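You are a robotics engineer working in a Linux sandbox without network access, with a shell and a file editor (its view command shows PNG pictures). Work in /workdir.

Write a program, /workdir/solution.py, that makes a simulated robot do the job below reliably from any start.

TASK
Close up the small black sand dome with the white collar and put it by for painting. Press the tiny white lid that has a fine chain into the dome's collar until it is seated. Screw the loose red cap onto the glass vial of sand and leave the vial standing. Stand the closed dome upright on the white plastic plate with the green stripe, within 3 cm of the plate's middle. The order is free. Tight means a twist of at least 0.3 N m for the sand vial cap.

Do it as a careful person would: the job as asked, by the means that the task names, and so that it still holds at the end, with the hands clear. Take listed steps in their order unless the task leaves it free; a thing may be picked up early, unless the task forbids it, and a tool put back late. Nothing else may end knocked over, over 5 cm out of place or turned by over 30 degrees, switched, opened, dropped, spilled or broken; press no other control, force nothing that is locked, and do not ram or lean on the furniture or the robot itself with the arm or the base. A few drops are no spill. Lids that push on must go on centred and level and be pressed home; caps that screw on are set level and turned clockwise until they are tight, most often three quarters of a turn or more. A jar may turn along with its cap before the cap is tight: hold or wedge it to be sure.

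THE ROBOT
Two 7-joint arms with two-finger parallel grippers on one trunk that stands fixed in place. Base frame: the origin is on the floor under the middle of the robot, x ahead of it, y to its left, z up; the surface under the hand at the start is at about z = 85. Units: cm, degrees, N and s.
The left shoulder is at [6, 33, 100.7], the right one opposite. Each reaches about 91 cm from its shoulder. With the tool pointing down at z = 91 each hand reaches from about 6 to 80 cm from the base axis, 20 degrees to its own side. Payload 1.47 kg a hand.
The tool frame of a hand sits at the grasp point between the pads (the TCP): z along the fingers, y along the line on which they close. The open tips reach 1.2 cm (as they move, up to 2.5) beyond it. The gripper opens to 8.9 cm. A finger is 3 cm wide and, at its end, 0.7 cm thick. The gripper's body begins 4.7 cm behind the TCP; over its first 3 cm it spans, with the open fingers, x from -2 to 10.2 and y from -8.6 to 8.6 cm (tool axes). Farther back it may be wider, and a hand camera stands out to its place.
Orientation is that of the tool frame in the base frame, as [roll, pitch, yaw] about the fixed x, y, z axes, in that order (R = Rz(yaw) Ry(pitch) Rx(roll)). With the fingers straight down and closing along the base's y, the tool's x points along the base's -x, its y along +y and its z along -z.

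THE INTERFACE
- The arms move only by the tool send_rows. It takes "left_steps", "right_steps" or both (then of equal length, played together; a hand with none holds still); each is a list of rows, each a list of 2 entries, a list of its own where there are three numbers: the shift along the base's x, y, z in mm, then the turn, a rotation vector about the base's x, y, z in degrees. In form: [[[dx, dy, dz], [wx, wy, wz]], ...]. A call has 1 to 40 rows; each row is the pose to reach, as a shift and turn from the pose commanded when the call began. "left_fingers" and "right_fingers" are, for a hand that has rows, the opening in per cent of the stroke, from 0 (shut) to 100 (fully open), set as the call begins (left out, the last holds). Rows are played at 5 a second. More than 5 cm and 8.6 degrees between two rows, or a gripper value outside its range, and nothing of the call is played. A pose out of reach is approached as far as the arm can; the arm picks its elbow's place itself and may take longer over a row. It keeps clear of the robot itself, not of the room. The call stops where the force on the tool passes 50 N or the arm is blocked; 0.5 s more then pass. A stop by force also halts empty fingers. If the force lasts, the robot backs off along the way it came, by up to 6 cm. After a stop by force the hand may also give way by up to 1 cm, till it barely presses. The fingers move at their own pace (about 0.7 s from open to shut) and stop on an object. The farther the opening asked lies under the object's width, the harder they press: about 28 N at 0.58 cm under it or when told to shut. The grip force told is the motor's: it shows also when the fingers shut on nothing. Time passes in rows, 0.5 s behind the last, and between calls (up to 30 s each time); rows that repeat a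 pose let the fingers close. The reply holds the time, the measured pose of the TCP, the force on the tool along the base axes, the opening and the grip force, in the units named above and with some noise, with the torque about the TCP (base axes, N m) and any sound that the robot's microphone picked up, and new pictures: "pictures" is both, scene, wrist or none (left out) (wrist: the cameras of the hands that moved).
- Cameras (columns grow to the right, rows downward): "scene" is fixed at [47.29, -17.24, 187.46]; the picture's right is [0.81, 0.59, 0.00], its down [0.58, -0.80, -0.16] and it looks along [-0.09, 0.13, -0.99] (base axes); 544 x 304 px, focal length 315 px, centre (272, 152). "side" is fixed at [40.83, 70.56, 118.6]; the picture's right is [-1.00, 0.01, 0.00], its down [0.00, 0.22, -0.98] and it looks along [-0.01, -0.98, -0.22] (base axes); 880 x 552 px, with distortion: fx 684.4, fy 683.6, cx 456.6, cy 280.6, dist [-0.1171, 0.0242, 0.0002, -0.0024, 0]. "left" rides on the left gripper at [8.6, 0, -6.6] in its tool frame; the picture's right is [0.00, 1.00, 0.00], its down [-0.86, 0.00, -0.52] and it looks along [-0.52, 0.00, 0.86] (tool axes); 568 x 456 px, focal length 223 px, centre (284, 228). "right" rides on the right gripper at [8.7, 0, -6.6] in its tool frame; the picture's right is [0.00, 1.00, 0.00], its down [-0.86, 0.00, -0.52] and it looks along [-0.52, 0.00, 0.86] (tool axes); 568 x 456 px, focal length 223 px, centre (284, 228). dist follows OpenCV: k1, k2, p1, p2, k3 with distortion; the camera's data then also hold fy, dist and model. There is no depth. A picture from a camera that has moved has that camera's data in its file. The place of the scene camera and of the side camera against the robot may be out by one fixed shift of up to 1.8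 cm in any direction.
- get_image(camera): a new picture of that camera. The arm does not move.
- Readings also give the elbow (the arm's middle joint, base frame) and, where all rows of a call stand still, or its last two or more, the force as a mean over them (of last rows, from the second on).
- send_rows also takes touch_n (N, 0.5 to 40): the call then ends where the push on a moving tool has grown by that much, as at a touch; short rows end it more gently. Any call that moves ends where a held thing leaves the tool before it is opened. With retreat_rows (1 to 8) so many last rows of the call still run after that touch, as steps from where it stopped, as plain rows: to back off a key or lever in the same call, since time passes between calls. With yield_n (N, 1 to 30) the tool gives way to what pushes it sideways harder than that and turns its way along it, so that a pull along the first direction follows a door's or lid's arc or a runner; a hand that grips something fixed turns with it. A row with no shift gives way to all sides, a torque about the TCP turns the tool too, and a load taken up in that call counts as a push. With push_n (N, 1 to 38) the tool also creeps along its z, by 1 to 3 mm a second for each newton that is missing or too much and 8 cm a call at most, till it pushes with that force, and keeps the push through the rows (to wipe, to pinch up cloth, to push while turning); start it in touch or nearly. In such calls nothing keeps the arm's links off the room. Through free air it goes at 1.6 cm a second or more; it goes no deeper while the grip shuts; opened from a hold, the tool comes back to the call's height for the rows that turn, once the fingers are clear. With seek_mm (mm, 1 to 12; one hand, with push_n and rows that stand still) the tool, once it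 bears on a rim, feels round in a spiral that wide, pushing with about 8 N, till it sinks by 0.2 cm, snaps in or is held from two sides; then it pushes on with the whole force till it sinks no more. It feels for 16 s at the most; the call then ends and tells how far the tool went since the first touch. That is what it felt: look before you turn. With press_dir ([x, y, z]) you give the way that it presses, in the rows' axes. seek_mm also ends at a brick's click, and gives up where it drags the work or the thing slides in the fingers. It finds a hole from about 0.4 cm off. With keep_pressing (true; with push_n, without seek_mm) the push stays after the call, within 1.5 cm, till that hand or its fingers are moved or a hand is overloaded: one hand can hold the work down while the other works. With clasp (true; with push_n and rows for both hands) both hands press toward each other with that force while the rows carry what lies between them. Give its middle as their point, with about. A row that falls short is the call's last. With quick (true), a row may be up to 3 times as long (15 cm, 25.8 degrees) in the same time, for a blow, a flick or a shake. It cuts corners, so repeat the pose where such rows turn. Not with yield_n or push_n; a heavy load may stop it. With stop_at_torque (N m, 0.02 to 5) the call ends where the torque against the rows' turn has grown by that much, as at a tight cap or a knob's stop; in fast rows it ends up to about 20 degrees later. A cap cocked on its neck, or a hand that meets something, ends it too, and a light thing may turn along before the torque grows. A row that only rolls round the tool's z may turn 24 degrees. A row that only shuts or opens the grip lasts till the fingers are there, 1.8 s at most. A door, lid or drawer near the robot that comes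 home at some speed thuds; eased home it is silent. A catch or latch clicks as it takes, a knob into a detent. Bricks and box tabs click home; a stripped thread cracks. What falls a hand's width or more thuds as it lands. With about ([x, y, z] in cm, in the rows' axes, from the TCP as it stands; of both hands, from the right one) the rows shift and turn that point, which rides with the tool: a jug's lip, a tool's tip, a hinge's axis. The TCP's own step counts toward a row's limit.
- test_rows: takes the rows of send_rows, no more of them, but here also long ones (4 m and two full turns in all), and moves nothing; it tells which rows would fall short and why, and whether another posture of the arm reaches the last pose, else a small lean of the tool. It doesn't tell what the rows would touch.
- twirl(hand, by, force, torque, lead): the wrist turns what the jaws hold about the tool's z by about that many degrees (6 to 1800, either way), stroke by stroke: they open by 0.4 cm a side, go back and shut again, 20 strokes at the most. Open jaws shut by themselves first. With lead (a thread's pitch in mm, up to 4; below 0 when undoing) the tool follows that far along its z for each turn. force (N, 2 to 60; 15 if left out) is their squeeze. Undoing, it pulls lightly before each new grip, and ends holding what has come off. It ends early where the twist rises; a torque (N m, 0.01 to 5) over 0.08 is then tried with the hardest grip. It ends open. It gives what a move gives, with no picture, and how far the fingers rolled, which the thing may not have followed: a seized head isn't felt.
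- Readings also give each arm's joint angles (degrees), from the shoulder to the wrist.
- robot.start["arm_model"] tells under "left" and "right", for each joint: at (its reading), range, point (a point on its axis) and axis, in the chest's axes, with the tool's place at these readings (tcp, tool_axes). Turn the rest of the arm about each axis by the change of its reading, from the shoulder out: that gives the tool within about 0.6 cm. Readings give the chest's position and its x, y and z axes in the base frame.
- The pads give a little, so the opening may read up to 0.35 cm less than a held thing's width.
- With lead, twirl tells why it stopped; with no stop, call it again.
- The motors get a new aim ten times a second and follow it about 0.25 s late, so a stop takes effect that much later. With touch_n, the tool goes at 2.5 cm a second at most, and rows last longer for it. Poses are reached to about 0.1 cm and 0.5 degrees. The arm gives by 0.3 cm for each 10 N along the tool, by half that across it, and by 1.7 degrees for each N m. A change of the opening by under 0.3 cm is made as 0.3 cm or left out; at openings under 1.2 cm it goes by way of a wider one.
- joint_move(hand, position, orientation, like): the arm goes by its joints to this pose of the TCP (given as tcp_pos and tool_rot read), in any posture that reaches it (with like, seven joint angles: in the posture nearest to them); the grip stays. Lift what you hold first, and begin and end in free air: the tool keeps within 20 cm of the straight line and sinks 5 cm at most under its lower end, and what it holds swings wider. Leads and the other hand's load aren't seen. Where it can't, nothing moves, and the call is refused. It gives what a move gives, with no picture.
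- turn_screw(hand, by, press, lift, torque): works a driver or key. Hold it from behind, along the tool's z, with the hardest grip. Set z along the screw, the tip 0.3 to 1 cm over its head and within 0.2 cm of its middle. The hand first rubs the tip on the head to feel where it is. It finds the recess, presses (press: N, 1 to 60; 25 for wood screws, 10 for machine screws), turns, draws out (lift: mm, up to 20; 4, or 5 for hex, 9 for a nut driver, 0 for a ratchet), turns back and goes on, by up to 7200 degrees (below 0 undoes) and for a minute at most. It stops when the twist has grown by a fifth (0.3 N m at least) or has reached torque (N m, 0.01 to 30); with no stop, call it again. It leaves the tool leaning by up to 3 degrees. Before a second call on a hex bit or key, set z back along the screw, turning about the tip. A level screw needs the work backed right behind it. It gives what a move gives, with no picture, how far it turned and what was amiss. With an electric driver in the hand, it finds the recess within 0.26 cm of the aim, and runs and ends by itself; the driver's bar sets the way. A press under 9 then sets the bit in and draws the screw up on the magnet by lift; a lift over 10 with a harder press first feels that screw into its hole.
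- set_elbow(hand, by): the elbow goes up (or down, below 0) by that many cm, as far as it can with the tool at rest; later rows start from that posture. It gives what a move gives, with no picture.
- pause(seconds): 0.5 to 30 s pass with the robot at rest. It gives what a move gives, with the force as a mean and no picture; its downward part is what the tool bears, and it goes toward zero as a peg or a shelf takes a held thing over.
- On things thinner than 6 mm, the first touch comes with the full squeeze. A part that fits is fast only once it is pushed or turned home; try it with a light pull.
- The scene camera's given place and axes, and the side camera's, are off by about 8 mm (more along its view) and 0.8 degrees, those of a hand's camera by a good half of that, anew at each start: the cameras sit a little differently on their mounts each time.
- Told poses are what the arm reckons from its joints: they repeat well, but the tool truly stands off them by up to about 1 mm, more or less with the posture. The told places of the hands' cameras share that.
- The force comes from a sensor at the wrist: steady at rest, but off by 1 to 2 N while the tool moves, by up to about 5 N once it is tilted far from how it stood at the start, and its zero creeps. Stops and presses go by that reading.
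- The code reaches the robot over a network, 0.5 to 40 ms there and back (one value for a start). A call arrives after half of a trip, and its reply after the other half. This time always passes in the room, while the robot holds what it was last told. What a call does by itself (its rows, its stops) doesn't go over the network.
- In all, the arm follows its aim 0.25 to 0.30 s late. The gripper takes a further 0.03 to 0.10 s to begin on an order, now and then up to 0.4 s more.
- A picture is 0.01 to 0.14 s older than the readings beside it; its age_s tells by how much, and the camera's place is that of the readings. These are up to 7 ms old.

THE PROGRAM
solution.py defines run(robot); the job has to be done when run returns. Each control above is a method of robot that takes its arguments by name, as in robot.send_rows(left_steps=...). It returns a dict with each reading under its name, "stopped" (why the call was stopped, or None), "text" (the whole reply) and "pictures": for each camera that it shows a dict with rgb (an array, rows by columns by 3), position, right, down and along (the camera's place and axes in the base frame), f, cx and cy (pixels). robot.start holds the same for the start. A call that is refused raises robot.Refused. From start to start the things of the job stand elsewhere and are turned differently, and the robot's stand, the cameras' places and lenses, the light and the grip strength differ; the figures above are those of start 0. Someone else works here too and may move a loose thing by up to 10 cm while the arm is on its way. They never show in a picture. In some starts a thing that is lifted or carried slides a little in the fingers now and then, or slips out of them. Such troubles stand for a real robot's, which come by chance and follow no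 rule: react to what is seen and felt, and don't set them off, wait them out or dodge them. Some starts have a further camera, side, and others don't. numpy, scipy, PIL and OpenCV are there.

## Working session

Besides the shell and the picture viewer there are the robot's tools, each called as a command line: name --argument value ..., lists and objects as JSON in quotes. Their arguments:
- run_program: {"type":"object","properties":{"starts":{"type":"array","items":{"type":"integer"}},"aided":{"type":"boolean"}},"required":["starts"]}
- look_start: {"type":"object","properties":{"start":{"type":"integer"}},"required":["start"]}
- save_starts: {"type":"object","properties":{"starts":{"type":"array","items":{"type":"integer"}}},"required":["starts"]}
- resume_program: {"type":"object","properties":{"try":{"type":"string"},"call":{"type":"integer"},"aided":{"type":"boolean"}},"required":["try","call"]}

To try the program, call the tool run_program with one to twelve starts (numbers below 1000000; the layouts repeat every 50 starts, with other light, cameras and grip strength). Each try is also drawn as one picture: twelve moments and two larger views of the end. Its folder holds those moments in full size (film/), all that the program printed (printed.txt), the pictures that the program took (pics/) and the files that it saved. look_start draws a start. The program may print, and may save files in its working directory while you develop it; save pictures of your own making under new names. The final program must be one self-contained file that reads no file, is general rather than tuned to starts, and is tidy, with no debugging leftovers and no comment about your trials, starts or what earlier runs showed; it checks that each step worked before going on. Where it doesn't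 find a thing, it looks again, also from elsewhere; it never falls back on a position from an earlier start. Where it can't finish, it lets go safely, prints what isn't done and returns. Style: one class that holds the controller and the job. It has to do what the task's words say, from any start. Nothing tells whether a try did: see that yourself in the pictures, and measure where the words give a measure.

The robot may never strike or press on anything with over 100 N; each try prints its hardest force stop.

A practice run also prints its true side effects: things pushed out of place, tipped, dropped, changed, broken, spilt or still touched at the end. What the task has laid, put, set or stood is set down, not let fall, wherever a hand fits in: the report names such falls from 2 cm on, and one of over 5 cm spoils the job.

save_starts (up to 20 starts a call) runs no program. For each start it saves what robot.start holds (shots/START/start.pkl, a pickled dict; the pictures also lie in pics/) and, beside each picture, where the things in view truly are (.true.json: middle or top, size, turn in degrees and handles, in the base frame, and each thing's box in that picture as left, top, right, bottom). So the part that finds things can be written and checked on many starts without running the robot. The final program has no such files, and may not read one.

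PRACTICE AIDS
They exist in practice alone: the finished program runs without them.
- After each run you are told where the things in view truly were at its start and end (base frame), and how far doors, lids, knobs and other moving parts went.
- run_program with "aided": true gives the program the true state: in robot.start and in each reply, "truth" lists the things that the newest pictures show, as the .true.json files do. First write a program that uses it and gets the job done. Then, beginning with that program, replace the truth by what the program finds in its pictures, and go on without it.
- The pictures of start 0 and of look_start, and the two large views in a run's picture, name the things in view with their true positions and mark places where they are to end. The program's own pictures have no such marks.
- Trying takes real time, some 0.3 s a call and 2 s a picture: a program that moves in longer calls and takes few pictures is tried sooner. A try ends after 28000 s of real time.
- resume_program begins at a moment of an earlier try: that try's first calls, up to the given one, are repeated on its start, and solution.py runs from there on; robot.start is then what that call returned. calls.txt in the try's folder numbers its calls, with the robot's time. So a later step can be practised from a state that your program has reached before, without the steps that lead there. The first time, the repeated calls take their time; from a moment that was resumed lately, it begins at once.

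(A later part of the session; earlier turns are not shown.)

```bash
cd /workdir && sed -n 720,1060p solution.py
```

```text
                self.calibrate(views)
            if name == "lid":
                self.sweep(views, deep=False)
                self.fuse(views, spot[:2] - 12, spot[:2] + 12, 2)
            near = [pose for merit, pose in self.find(views, name, spot[:2], 13)
                    if merit > THINGS[name].merit and (name != "lid" or self.has_chain(views, pose))]
            if not near:
                return None
            if np.linalg.norm(near[0][:2] - spot[:2]) < 3:
                return self.orient_cap(near[0]) if name == "cap" else near[0]
            spot = near[0]
        return None

    def candidates(self, name):
        """Spots to look for a thing at: where it was last, then what the surveys suggest, old and new."""
        if name in self.places:
            yield self.places[name]
        for fresh in (False, True):
            for hand in SIDE if fresh else ():
                self.survey(hand)
            for _, pose in self.find(self.overview["left"] + self.overview["right"], name)[:3]:
                yield pose

    def locate(self, hand, name):
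        for spot in self.candidates(name):
            self.park(OTHER[hand])
            pose = self.inspect(hand, name, spot)
            if pose is not None:
                self.note(name, pose)
                return pose
        raise self.Setback(f"the {name} is not to be found")

    def take_stock(self):
        for hand in SIDE:
            self.survey(hand)
        for name in ("dome", "vial", "cap", "plate"):
            for _, pose in self.find(self.overview["left"] + self.overview["right"], name)[:1]:
                self.note(name, pose)
        return True

    # ---- picking up and setting down ----

    def grasps(self, hand, thing, pose, floor, yaws):
        """Grasps across a thing's axis, with the fingers as nearly along it as the surface under it allows."""
        for yaw in yaws:
            ahead, aside, up = heading(pose[3] - yaw, pose[4])
            slope, skew = (np.degrees(np.arctan2(ahead, up)) + 150) % 360 - 150, np.degrees(np.arcsin(aside))
            for lean in {np.clip(-slope, -62, 30), *((-40, 0) if pose[4] > 40 else ())} if abs(skew) < 19 else ():
                angles, cant = np.array([yaw, lean, 0.0]), abs(slope + lean)
                out, _, down = heading(0, abs(lean))
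                corner = np.clip(1.5 - (pose[2] - self.table - floor - thing.depth * down) / max(out, 0.01), 0, 1.05)
                spot = [np.sign(lean) * corner, 0, tip_reach(thing.width) - thing.depth]
                awkward = abs(SIDE[hand] * yaw - self.inward(hand, pose)) / 200
                regrasp = (60 - 45 * (self.fumbles % 4)) * (cant > 22)
                yield pose[:3] - attitude(angles) @ spot, angles, 0.04 * skew ** 2 + cant / 20 + awkward + regrasp

    def confirm(self, hand, name, pose):
        """Make sure, just before the fingers go round it, that the dome or the vial still stands where it stood."""
        merits = self.judge([self.look(hand)], *((BODY, "black") if name == "dome" else (VIAL, None)))
        if self.climb(merits, pose, np.array([0.1, 0.1, 0.1, 0, 0]), [0.3, 0.3, 0.3, 0, 0])[1] < 0.2:
            raise self.Setback(f"the {name} has been moved")

    def pick(self, hand, name, pose, under=None, yaws=None):
        """Close the fingers on a thing, which may rest on another. Keeps where it is in the tool frame."""
        thing = THINGS[name]._replace(depth=0.37) if under == "dome" else THINGS[name]
        gap, floor = 1.4 * thing.width, pose[2] - 0.7 - self.table if name == "lid" and not under else 0
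        self.map_room((name, under), floor)
        grasps = self.grasps(hand, thing, pose, floor, yaws or SIDE[hand] * np.arange(20, 290, 3))
        place, angles, _ = self.choose(hand, gap, grasps)
        if place is None:
            raise self.Setback(f"the {name} is out of reach")
        self.fumbles += 1
        self.map_room(floor=floor)
        self.travel(hand, place + max(4, thing.depth + 2.5) * UP, angles, gap)
        if thing.height > 4:
            self.confirm(hand, name, pose)
        if self.move(hand, place + 0.4 * UP, step=0.4, touch_n=4):
            raise self.Setback(f"something is in the way of the {name}")
        if self.move(hand, place - 0.3 * UP * (angles[1] < -45), step=0.1, touch_n=2):
            self.shift(hand, 0.03 * UP)
        self.fingers(hand, thing.width - 0.5)
        if not self.holds(hand, name):
            raise self.Setback(f"the fingers missed the {name}")
        (place, axes), self.fumbles = self.pose(hand), 0
        self.held[hand] = SimpleNamespace(name=name, spot=(pose[:3] - place) @ axes * [1, 0, 1],
                                          axis=heading(pose[3], pose[4]) @ axes, free=under != "dome")
        self.map_room(floor=floor)
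        return self.held[hand]

    def carried(self, hand, held):
        """The pose of a thing in the fingers."""
        place, axes = self.pose(hand)
        x, y, z = axes @ held.axis
        return np.append(place + axes @ held.spot, np.degrees([np.arctan2(y, x), np.arctan2(np.hypot(x, y), z)]))

    def lift(self, hand, name, pose):
        held = self.pick(hand, name, pose)
        self.shift(hand, (4.5 if name == "lid" else 1.5) * UP, step=0.4)
        return held

    def take(self, hand, name):
        """Lift a thing off the bench, with the fingers along its axis; if need be, lay it down better first."""
        for _ in range(5):
            pose = self.locate(hand, name)
            if self.ease(hand, pose) < min(0, self.ease(OTHER[hand], pose)):
                self.carry(name, [])
            elif -self.lift(hand, name, pose).axis[2] > (0.87 if name == "lid" else 0.99):
                return
            else:
                self.lay(hand, self.free_spots(hand, pose))
        raise self.Setback(f"the {name} does not lie so that it can be taken")

    def carry(self, name, spots):
        """Move a thing to the best of these spots or, if no hand reaches both, to where either hand can get it."""
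        within = {hand: [(spot, cost) for spot, cost in spots if self.ease(hand, spot) > 1] for hand in SIDE}
        hand = max(("right", "left"), key=lambda hand: (min(self.ease(hand, self.places[name]), 2), bool(within[hand])))
        pose = self.locate(hand, name)
        self.lift(hand, name, pose)
        self.lay(hand, within[hand] or self.free_spots(hand, pose))

    def make_way(self, hindrance, **offers):
        """Move the first of these things that has a spot, on offer or free, at which the hindrance is small."""
        for name in filter(self.places.__contains__, offers):
            pose, good = self.places[name], []
            for spot, cost in offers[name] + self.free_spots("right", pose, 30):
                self.places[name] = spot
                good.append((spot, cost, hindrance()))
            self.places[name] = pose
            self.map_room()
            good = [(spot, cost + left) for spot, cost, left in good if left < 0.8 * HINDRANCE]
            if good:
                return self.carry(name, good)
        raise self.Setback("there is no room to work in")

    def free_spots(self, hand, origin, count=6):
        """Bare places on the bench, each with a cost for the way there, for what stands near and for the reach."""
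        bare = self.band(self.section(self.overview["left"] + self.overview["right"], "wood", 0), 0, 5)[::15, ::15]
        spots = np.array([[*AREA[0] + cell * 15 * CELL, self.table] for cell in np.argwhere(bare > 0.8)]).reshape(-1, 3)
        costs = (np.linalg.norm(spots - origin[:3], axis=1) / 15 - self.leeway(spots).clip(0, 9) / 1.5
                 + np.linalg.norm(spots[:, :2] - [48, 12 * SIDE[hand]], axis=1) / 10
                 + [sum(max(0, 4 - self.ease(side, spot)) for side in SIDE) / 2 for spot in spots])
        return [(spots[k], costs[k]) for k in np.argsort(costs)[:count]]

    def lay(self, hand, spots):
        """Set the held thing down at one of these spots, as nearly the way it should rest as the hand can turn it."""
        held, options = self.held[hand], []
        cant, hang = np.degrees(np.arctan2(-held.axis[0], -held.axis[2])), THINGS[held.name].hang
        ways = [(90, 76), (270, -76)] if held.name == "lid" else [(yaw, 0) for yaw in range(20, 290, 10)]
        for (spot, cost), (yaw, slope) in itertools.product(spots, ways):
            angles = np.array([SIDE[hand] * yaw, np.clip(cant - slope, -62, 30), 0])
            cost += abs(cant - slope - angles[1]) / 10 + abs(angles[0] - self.aim[hand][1][0]) / 200
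            options.append((spot + hang * UP - attitude(angles) @ held.spot, angles, cost))
        place, angles, _ = self.choose(hand, 1.4 * THINGS[held.name].width, options)
        if place is None:
            raise self.Setback(f"there is no place for the {held.name}")
        trail = heading(90 * SIDE[hand]) * 0.6 * (held.name == "lid")
        self.travel(hand, place + 1.5 * UP - 4 * trail, angles)
        if not self.shift(hand, 6 * (trail - UP), step=0.15, touch_n=3):
            raise self.Setback(f"the {held.name} found nothing to rest on")
        self.let_go(hand)

    def let_go(self, hand):
        """Open the fingers and draw them back along their length."""
        held, (place, axes) = self.held[hand], self.pose(hand)
        if held or place[2] < self.table + 18:
            self.held[hand] = None
            if held:
                self.note(held.name, self.carried(hand, held))
            self.fingers(hand, max(self.gap(hand), THINGS[held.name].width if held else 0) + 1.1)
            self.shift(hand, -5 * axes[:, 2], step=0.7)

    def feel_in(self, hand, place, pitch):
        """Dab round a place where the held thing rests on a rim, on two grids. Returns whether it sank in."""
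        grid = np.array([a * heading(0) + b * heading(60) for a, b in itertools.product(range(-3, 4), repeat=2)])
        between = grid + heading(30) / np.sqrt(3)
        for offset in sorted(grid, key=np.linalg.norm)[:19] + sorted(between, key=np.linalg.norm)[:27]:
            way = np.tile(np.concatenate(self.aim[hand]), (10, 1))
            way[2:, :2] = (place + pitch * offset)[:2]
            way[:, 2] = place[2] + np.array([0.4, 0.6, 0.6, 0.5, 0.3, 0.15, 0.05, -0.05, -0.13, -0.2])
            self.follow(hand, way, hold=2)
            if self.pose(hand)[0][2] < place[2] - 0.11:
                return True
        self.shift(hand, 0.8 * UP, step=0.4)
        return False

    # ---- the lid ----

    @staticmethod
    def upright(axis, yaw):
        """The tool's angles that stand this axis of its frame upright."""
        lean, roll = np.degrees([-np.arcsin(axis[0]), np.arctan2(axis[1], abs(axis[2]))])
        return np.array([yaw, np.clip(lean, -62, 45), roll])

    def watch_posts(self, collar):
        """Two poses from which the right camera sees the collar from the side, with their cost."""
        posts, total = [], 0
        for wanted in (-105, -55):
            options = []
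            for bearing, slope in itertools.product(range(-125, -19, 5), (60, 52, 44, 30)):
                angles = np.array([bearing - 90, 0, 5 - slope])
                place = collar + UP + 13 * heading(bearing, slope) - attitude(angles) @ [8.6, 0, -6.6]
                if all(35 <= abs(angles[0] - other[0]) <= 60 for _, other in posts):
                    options.append((place, angles, (60 - slope) / 4 + abs(bearing - wanted) / 30))
            place, angles, cost = self.choose("right", 0, options)
            if place is None:
                return [], cost
            posts, total = posts + [(place, angles)], total + cost
        return posts, total

    def dome_hindrance(self):
        """The cost of working on the dome where it stands."""
        collar = np.append(self.places["dome"][:2], self.table + 4.35)
        self.map_room(("dome",))
        cost = self.choose("left", 2.5, [(collar + 2.7 * UP, np.array([LID_YAW, 0, 0]), 0)])[2]
        self.map_room()
        return cost + self.watch_posts(collar)[1] / 2 + 10 * max(0, 1.5 - self.ease("left", collar, 12))

    def watch(self, posts, earlier=()):
        """Pictures from the posts and from the left hand, with the cameras' places shifted as for earlier ones."""
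        order, views = sorted(range(2), key=lambda k: abs(posts[k][1][0] - self.aim["right"][1][0])), {}
        for k in order:
            if np.linalg.norm(self.aim["right"][0] - posts[k][0]) > 0.1:
                self.travel("right", *posts[k], 0)
            views[k] = self.look("right")
        views = [views[0], views[1], self.look("left")]
        for view in views:
            view.free = self.free_pixels(view, 1)
        for view, before in zip(views, earlier):
            view.drift = before.drift
        return views

    def align(self, views, collar):
        """Shift the cameras' places till the views agree on the collar. Returns where that is."""
        found, _ = self.find_collar(views[:2], collar, 0.6)
        if np.linalg.norm((found - collar)[:2]) > 0.55:
            collar = np.append(found[:2], collar[2])
        for view in views:
            found, merit = self.find_collar([view], collar)
            if merit > 0.35:
                view.drift = collar - found
            elif view.hand == "right":
                raise self.Setback("the dome is not where it was")
        return collar

    def find_held_lid(self, views):
        """Correct where the lid is in the fingers by what the views show."""
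        held, (place, axes) = self.held["left"], self.pose("left")
        lid, _ = self.climb(self.judge(views, LID, None), self.carried("left", held),
                            np.array([0.15, 0.15, 0.15, 120, 8]), [0.1, 0.1, 0.1, 0, 0])
        held.spot, held.axis = (lid[:3] - place) @ axes, heading(lid[3], lid[4]) @ axes

    def bar_judge(self, views):
        """A function that tells, for each view, how well thin lines in it fit poses of the bar at the chain's end."""
        images = [cv2.GaussianBlur(np.dstack([view.log, np.float32(view.free)]), (0, 0), 0.7) for view in views]
        marks = np.linspace(-1.4, 1.4, 28)
        weights = np.select([abs(marks) < 0.15, abs(marks) < 1.05], [0, 1], -0.6)

        def merits(poses):
            points, found = poses[:, None, :3] + heading(poses[:, 3], poses[:, 4])[:, None] * marks[:, None], []
            for view, image in zip(views, images):
                pixels = self.project(view, points)
                span = pixels[:, -1:] - pixels[:, :1] + 1e-6
                on, *beside = (self.sample(image, pixels + unit(span)[..., ::-1] * [far, -far]) for far in (0, 3, -3))
                ridge = np.linalg.norm(on[..., :3] - np.array(beside)[..., :3], axis=3).min(0)
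                strength = (ridge / (ridge + 0.15) - 0.35) * on[..., 3]
                found.append(strength @ weights * np.linalg.norm(span[:, 0], axis=1) / 900)
            return np.array(found)

        return merits

    def find_bar(self, views, guess):
        """The middle of the hanging bar, and the way to its lower end."""
        merits, spread = self.bar_judge(views), np.array([0.18, 0.18, 0.18, 15, 20])
        found = [self.climb(merits, np.append(guess, [bearing, 105]), spread, [0.2, 0.2, 0.2, 0, 0])
                 for bearing in range(0, 360, 30)]
        bar, _ = max(found, key=lambda fitted: fitted[1])
        along = heading(bar[3], bar[4])
        return bar[:3], along * -np.sign(along[2])

    def find_collar(self, views, collar, doubt=0.17):
        spread = np.array([doubt, doubt, 0.15])
        found, merit = self.climb(self.judge(views, COLLAR, "white"), np.append(collar, [0, 0]),
                                  np.append(spread, [0, 0]), np.append(0.004 / spread ** 2, [0, 0]))
        return found[:3], merit

    def tug(self, over, collar):
        """Raise the lid bit by bit. Returns whether the chain stirs the dome, which shows that the bar is inside."""
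        seen = []
        for height in (-1.2, *np.arange(-0.7, 0.6, 0.15)):
            self.move("left", over + height * UP, step=0.1, hold=3)
            view = self.look("right")
            seen.append(self.project(view, self.find_collar([view], collar)[0]))
            if np.linalg.norm(seen[-1] - seen[0]) > 2.5:
                self.move("left", over - 1.2 * UP, step=0.08, hold=5)
                return True
        return False

    def thread_lid(self, collar):
        """Let the bar down through the collar, lower end first, and stand the lid on the collar's rim."""
        held, (posts, _) = self.held["left"], self.watch_posts(collar)
        if not posts:
            raise self.Setback("the right hand finds no place to watch the collar from")
        angles = self.upright(held.axis, LID_YAW)
        over = collar + CHAIN * UP - attitude(angles) @ held.spot
        if held.free:
            self.travel("left", over + 2.2 * UP, angles)
        else:
            self.shift("left", 0.9 * UP, step=0.2)
            for yaw in (self.aim["left"][1][0], LID_YAW):
                self.move("left", collar + (CHAIN - 1.2) * UP, [yaw, *angles[1:]], step=0.2, turn=5, spot=held.spot)
            views = self.watch(posts)
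            collar = self.align(views, collar)
            self.threaded = self.threaded or self.tug(over, collar)
        paths = iter(THREADING[:1] * 2 + THREADING[1:] + THREADING)
        while not self.threaded:
            held.free, path = True, next(paths, None)
            if path is None:
                raise self.Setback("the bar does not go through the collar")
            self.move("left", over + 1.8 * UP, step=0.3, hold=25)
            views = self.watch(posts)
            collar = self.align(views, collar)
            bar, low = self.find_bar(views, self.aim["left"][0] + attitude(angles) @ held.spot - CHAIN * UP)
            over, way = self.aim["left"][0] + collar - bar, [np.concatenate(self.aim["left"])]
            for along, height, step in path:
                way.extend(self.line(way[-1], np.append(over + along * low * [1, 1, 0] + height * UP, angles), step))
            held.free = False
            self.follow("left", np.array(way[1:]), hold=15)
            self.threaded = self.tug(over, collar)
        self.stand_lid(self.watch(posts, views), collar)

    def stand_lid(self, views, collar):
        """Stand the lid on the collar, too far off its middle to tip in, and toward where the fingers hang lowest."""
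        collar, _ = self.find_collar(views, collar)
        self.find_held_lid(views)
        held = self.held["left"]
        angles = self.upright(held.axis, LID_YAW)
        place = collar + PLUG * UP - attitude(angles) @ held.spot
        aside = 0.48 * unit(0.04 * heading(next(self.sides)) - attitude(angles)[:, 2] * [1, 1, 0])
        self.move("left", place + aside / 2 + 0.7 * UP, angles, step=0.2, turn=3)
        self.move("left", place + aside + 0.25 * UP, step=0.08)
        self.move("left", place + aside - 0.4 * UP, step=0.05, touch_n=2)
```

```bash
cd /workdir && sed -n 1060,1351p solution.py
```

```text
        self.move("left", place + aside - 0.4 * UP, step=0.05, touch_n=2)
        self.let_go("left")

    def lid_on_dome(self, collar, covered):
        """The lid's pose, if the last close views show it on the collar or hanging from it."""
        if covered:
            rests, found = [(0.35, PLUG, 0)], []
        elif "lid" in self.places and np.linalg.norm(self.places["lid"][:2] - collar[:2]) < 6:
            rests, found = [(1.5, 0.2, 70), (2.3, -0.9, 120)], [(None, 0.25)]
        else:
            return None
        merits = self.judge(self.views, LID, "white")
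        for (out, height, tilt), bearing in itertools.product(rests, range(0, 360, 60)):
            lid, merit = self.climb(merits, np.append(collar + out * heading(bearing) + height * UP, [bearing, tilt]),
                                    np.array([0.15, 0.15, 0.1, 30, 8 * (out > 1)]) * (1 + out), [0.02, 0.02, 0.2, 0, 0])
            if covered or heading(lid[3])[:2] @ (lid[:2] - collar[:2]) * np.sign(lid[4]) > 0.9:
                found.append((lid, merit))
        return max(found, key=lambda fitted: fitted[1])[0]

    def guide(self, edge, angles, origin):
        """Lead the lid's edge, a spot of the tool frame, into the collar. Returns whether it met nothing hard."""
        pushes = []
        for along, height, tilt, most in ENTRY:
            place = origin + along * heading(angles[0]) + height * UP
            self.move("left", place, angles - [0, tilt, 0], step=0.04, turn=1.5, spot=edge, hold=3)
            pushes.append(self.state["left_contact_force"][2])
            if pushes[-1] > pushes[0] + most:
                return False
        return True

    def sight(self, collar, angles):
        """Raise the lid over the collar. Returns where that is, as one picture shows it beside the lid."""
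        held, aside, spread = self.held["left"], heading(angles[0] + 90), np.array([0.25, 0.25, 0, 0, 0])
        self.shift("left", 0.6 * UP, step=0.2)
        self.move("left", collar + (CHAIN - 1.2) * UP, angles, step=0.2, turn=3, spot=held.spot, hold=3)
        view, lid = self.look("left"), self.carried("left", held)
        view.free[:] = 1
        bore, ring = self.judge([view], BORE, None), self.judge([view], COLLAR, "white")
        hole, _ = self.climb(lambda poses: bore(poses) + ring(poses), np.append(collar, [0, 0]), spread, 0.05)
        seen, _ = self.climb(self.judge([view], LID[1:], None), lid, spread, 0.1)
        return hole[:3] - aside * np.clip((seen - lid)[:3] @ aside, -0.12, 0.12)

    def centre_lid(self, collar, lid):
        """Take the lid from the rim, dip its edge into the collar, and level it while that draws the dome along."""
        self.pick("left", "lid", lid, under="dome")
        place, angles = self.aim["left"]
        edge = (np.append(lid[:2], collar[2]) + LID[0, 1] * heading(angles[0]) - place) @ attitude(angles) * [1, 0, 1]
        for aside in (0, 0.08, -0.08, 0, 0.15, -0.15):
            collar = self.sight(collar, angles)
            if self.guide(edge, angles, collar + aside * heading(angles[0] + 90)):
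                self.let_go("left")
                return
        self.thread_lid(collar)

    def push_down(self, collar, force):
        """Come down on the dome with the shut fingers. Returns how high over the collar their tips came to rest."""
        level, angles = collar + tip_reach(0) * UP, np.array([self.inward("left", collar), 0, 0])
        self.travel("left", level + 2.6 * UP, angles, 0)
        touched = self.move("left", level + 1.6 * UP, step=0.4, touch_n=4, hold=3)
        if touched or not self.move("left", level - (0.6 + force / 25) * UP, step=0.08, touch_n=force):
            raise self.Setback("the dome is not where it was")
        height = self.pose("left")[0][2] - level[2]
        self.shift("left", 2.6 * UP, step=0.8)
        return height

    def feel_collar(self, collar):
        """Touch the open collar, and correct by that the heights that the pictures give."""
        error = np.clip(self.push_down(collar, 2), -0.5, 0.5)
        self.table, self.rim = self.table + error, collar[2] + error
        for hand in SIDE:
            self.fit_mount(hand, self.matches[hand])
        if abs(error) > 0.3:
            raise self.Setback("the collar is not as high as it looked")
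        return collar + error * UP

    def press_lid(self, collar):
        """Press the lid till it snaps in, unless it is cocked, and feel whether it stands as low as a seated one."""
        for force in (12, 20, 30):
            if self.push_down(collar, force) > 1 or "snap" in self.sound:
                break
        height, snapped = self.push_down(collar, 2), "snap" in self.sound
        self.seated = 0.5 < height < 0.85 + 0.1 * snapped and (snapped or self.tried[-2:] == ["press"] * 2)
        if self.seated:
            print(f"The lid {'snapped in and ' * snapped}stands {height:.2f} cm over the collar.")

    def close_dome(self):
        """One round of closing the dome, begun with a look at how far that has got. Returns whether it is closed."""
        collar = self.locate("left", "dome")[:3]
        covered = self.shows(collar, "white")
        if covered and self.seated:
            return True
        if covered and self.rim:
            collar = np.append(collar[:2], self.rim)
        lid = self.lid_on_dome(collar, covered)
        if lid is None:
            self.locate("left", "vial")
        if self.dome_hindrance() > HINDRANCE:
            self.make_way(self.dome_hindrance, dome=[])
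        elif lid is None:
            collar = self.feel_collar(collar)
            self.take("left", "lid")
            self.threaded, self.tried = False, []
            self.thread_lid(collar)
        elif not (covered and self.threaded):
            self.pick("left", "lid", lid, under="dome")
            self.thread_lid(collar)
        elif np.linalg.norm(lid[:2] - collar[:2]) > 0.17 and self.tried[-3:] != ["centre"] * 3:
            self.tried.append("centre")
            self.centre_lid(collar, lid)
        elif self.tried[-1:] == ["press"] and (lid[2] > collar[2] + 0.46 or self.tried[-2:] == ["press"] * 2):
            self.tried.append("lift")
            self.pick("left", "lid", np.append(lid[:2], [collar[2] + 0.55, 0, 0]), "dome", [50 + next(self.sides) / 2])
            self.thread_lid(collar)
        else:
            self.tried.append("press")
            self.press_lid(collar)
        return False

    def put_dome_by(self):
        """One round of standing the dome on the plate. Returns whether it stands there."""
        plate, dome = self.locate("right", "plate"), self.locate("right", "dome")
        off = np.linalg.norm(dome[:2] - plate[:2])
        if off < 1.5:
            print(f"The dome stands {off:.1f} cm from the plate's middle.")
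            return True
        self.locate("right", "vial")
        self.carry("dome", [(plate, 0)])
        return False

    # ---- the vial ----

    def side_grasp(self, vial):
        """How the left hand can hold the vial from the side and leave the right wrist room to turn, with the cost."""
        options = []
        for yaw in np.arange(203 - self.inward("right", vial), self.inward("left", vial) - 25, 3):
            angles = np.array([yaw, -75, 0])
            place = vial[:3] + 3.6 * UP - 1.6 * attitude(angles)[:, 2]
            cramped = max(0, self.spare_reach("left", place + 6 * heading(yaw), angles) - 33)
            options.append((place, angles, (140 - yaw) / 30 + cramped / 2 + 20 * max(0, -self.ease("right", vial, 12))))
        self.map_room(("vial", "cap"))
        grasp = self.choose("left", 4.5, options, way=None)
        self.map_room()
        return grasp

    def hold_vial(self, vial, place, angles):
        self.travel("left", place + 6 * heading(angles[0]), angles, 4.5)
        self.confirm("left", "vial", vial)
        if self.move("left", place, step=0.4, touch_n=6):
            raise self.Setback("something is in the way of the vial")
        self.fingers("left", 3.2)
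        self.fingers("left", 0)
        if not self.holds("left", "vial"):
            raise self.Setback("the fingers missed the vial")

    def set_cap(self, vial, angles):
        """Feel for the vial's rim with the held cap, then for its neck, and leave the cap on the thread."""
        place = vial[:3] + 7.15 * UP - attitude(angles) @ self.held["right"].spot
        self.travel("right", place + 2 * UP + 0.6 * attitude(angles)[:, 1], angles)
        if not self.shift("right", -3 * UP, step=0.08, touch_n=2):
            raise self.Setback("the cap did not meet the vial")
        if not self.feel_in("right", np.append(place[:2], self.pose("right")[0][2]), 0.2):
            raise self.Setback("the cap does not go over the vial's neck")
        self.held["right"].free = False
        self.shift("right", -UP, step=0.08, touch_n=3)
        self.let_go("right")

    def examine_cap(self, vial, yaws):
        """The pose of the cap on the vial, as the right camera sees it."""
        views = []
        for yaw in yaws:
            self.move("right", vial[:3] + 12 * UP, np.array([yaw, 0, 0]), gap=6)
            views.append(self.look("right"))
        merits = self.judge(views, CAP, "red")
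        found = [self.climb(merits, np.append(vial[:3] + 6.7 * UP, [bearing, 0]), np.array([0.2, 0.2, 0.2, 30, 5]))
                 for bearing in (0, 60, 120)]
        cap, merit = max(found, key=lambda fitted: fitted[1])
        if merit < 0.25:
            raise self.Setback("the cap is not on the vial")
        return cap

    def tighten(self, cap, first, last):
        """Turn the cap clockwise in strokes between two yaws, and in small steps once it is snug, till it is tight."""
        thing, snug = THINGS["cap"], False
        place = cap[:3] + (tip_reach(thing.width) - thing.depth) * UP
        self.move("right", place + 2 * UP, np.array([first, 0, 0]), gap=3.8)
        if self.move("right", place, step=0.2, touch_n=3):
            raise self.Setback("something is in the way of the cap")
        for _ in range(int(480 / (first - last)) + 1):
            slack = self.state["right_ft_torque"][2]
            self.fingers("right", 0)
            if not self.holds("right", "cap"):
                raise self.Setback("the fingers missed the cap")
            if not snug:
                end = place - PITCH * (first - last) / 360 * UP
                snug = self.move("right", end, np.array([last, 0, 0]), turn=4, stop_at_torque=0.15)
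            if snug:
                for step in range(int((self.aim["right"][1][0] - last + 3) / 1.4)):
                    self.move("right", angles=self.aim["right"][1] - [1.4, 0, 0], hold=2)
                    twist = self.state["right_ft_torque"][2] - slack
                    if twist >= TWIST:
                        print(f"The cap holds against a twist of {twist:.2f} N m.")
                        return
                    if step > 4 and twist < 0.12:
                        snug = False
                        break
            place = place - PITCH * (first - self.aim["right"][1][0]) / 360 * UP
            self.fingers("right", 3.8)
            self.move("right", place, np.array([first, 0, 0]))
        raise self.Setback("the cap does not get tight")

    def cap_vial(self):
        """One round of capping the vial. Returns whether it stands there with its cap tight."""
        vial = self.locate("left", "vial")
        capped = self.shows(vial[:3] + 7.1 * UP, "red")
        if capped and self.tight:
            return True
        place, angles, hindrance = self.side_grasp(vial)
        if hindrance > HINDRANCE:
            plate = self.locate("right", "plate")
            self.make_way(lambda: self.side_grasp(self.places["vial"])[2], dome=[(plate, -20)], vial=[])
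            return False
        middle = angles[0] - 360
        first, last = middle + 40, max(middle - 40, -150 - self.inward("right", vial))
        level = np.array([(first + last) / 2, 0, 0])
        if not capped:
            self.take("right", "cap")
        self.travel("right", vial[:3] - 15 * heading(middle) + 11 * UP, level)
        self.hold_vial(vial, place, angles)
        if not capped:
            self.set_cap(vial, level)
        cap = self.examine_cap(vial, (last, level[0], first))
        if abs(cap[4]) > 9 or cap[2] > self.table + 7.0:
            self.pick("right", "cap", cap, under="vial", yaws=[level[0]])
            raise self.Setback("the cap does not sit on the thread")
        self.tighten(cap, first, last)
        self.let_go("right")
        self.tight = self.examine_cap(vial, (last, level[0], first))[2] < self.table + 6.7
        self.park("right")
        self.let_go("left")
        return False

    # ---- the whole job ----

    def recover(self):
        """Free both hands: set down what can be carried, and let go of the rest where it is."""
        self.misses, self.chosen = self.misses + self.chosen, []
        for hand in ("right", "left"):
            held = self.held[hand]
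            self.aim_here(hand)
            if held and held.free and self.holds(hand, held.name):
                held.free = False
                self.shift(hand, 1.5 * UP, step=0.4)
            else:
                with contextlib.suppress(self.Setback):
                    self.let_go(hand)
                self.unwind(hand)
        for hand in SIDE:
            if self.held[hand]:
                self.park(OTHER[hand])
                self.lay(hand, self.free_spots(hand, self.aim[hand][0]))
        self.upset = False

    def insist(self, step, rounds):
        """Repeat a step, with a recovery after each setback, till it reports that its work is done."""
        for _ in range(rounds):
            try:
                if self.upset:
                    self.recover()
                if step():
                    return True
            except (self.Setback, self.robot.Refused, LookupError, ValueError, cv2.error) as trouble:
                print(f"Setback: {trouble}")
                self.upset = True
        return False

    def stand_clear(self):
        for hand in SIDE:
            self.park(hand)
        return True

    def run(self):
        self.insist(self.take_stock, 3)
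        steps = [(self.close_dome, "the dome is not closed"), (self.cap_vial, "the vial's cap is not tight"),
                 (self.put_dome_by, "the dome does not stand on the plate")]
        undone = [complaint for step, complaint in steps if not self.insist(step, 20)]
        self.insist(self.stand_clear, 3)
        print("Not done: " + "; ".join(undone) + "." if undone else "All done.")


def run(robot):
    Job(robot).run()
```

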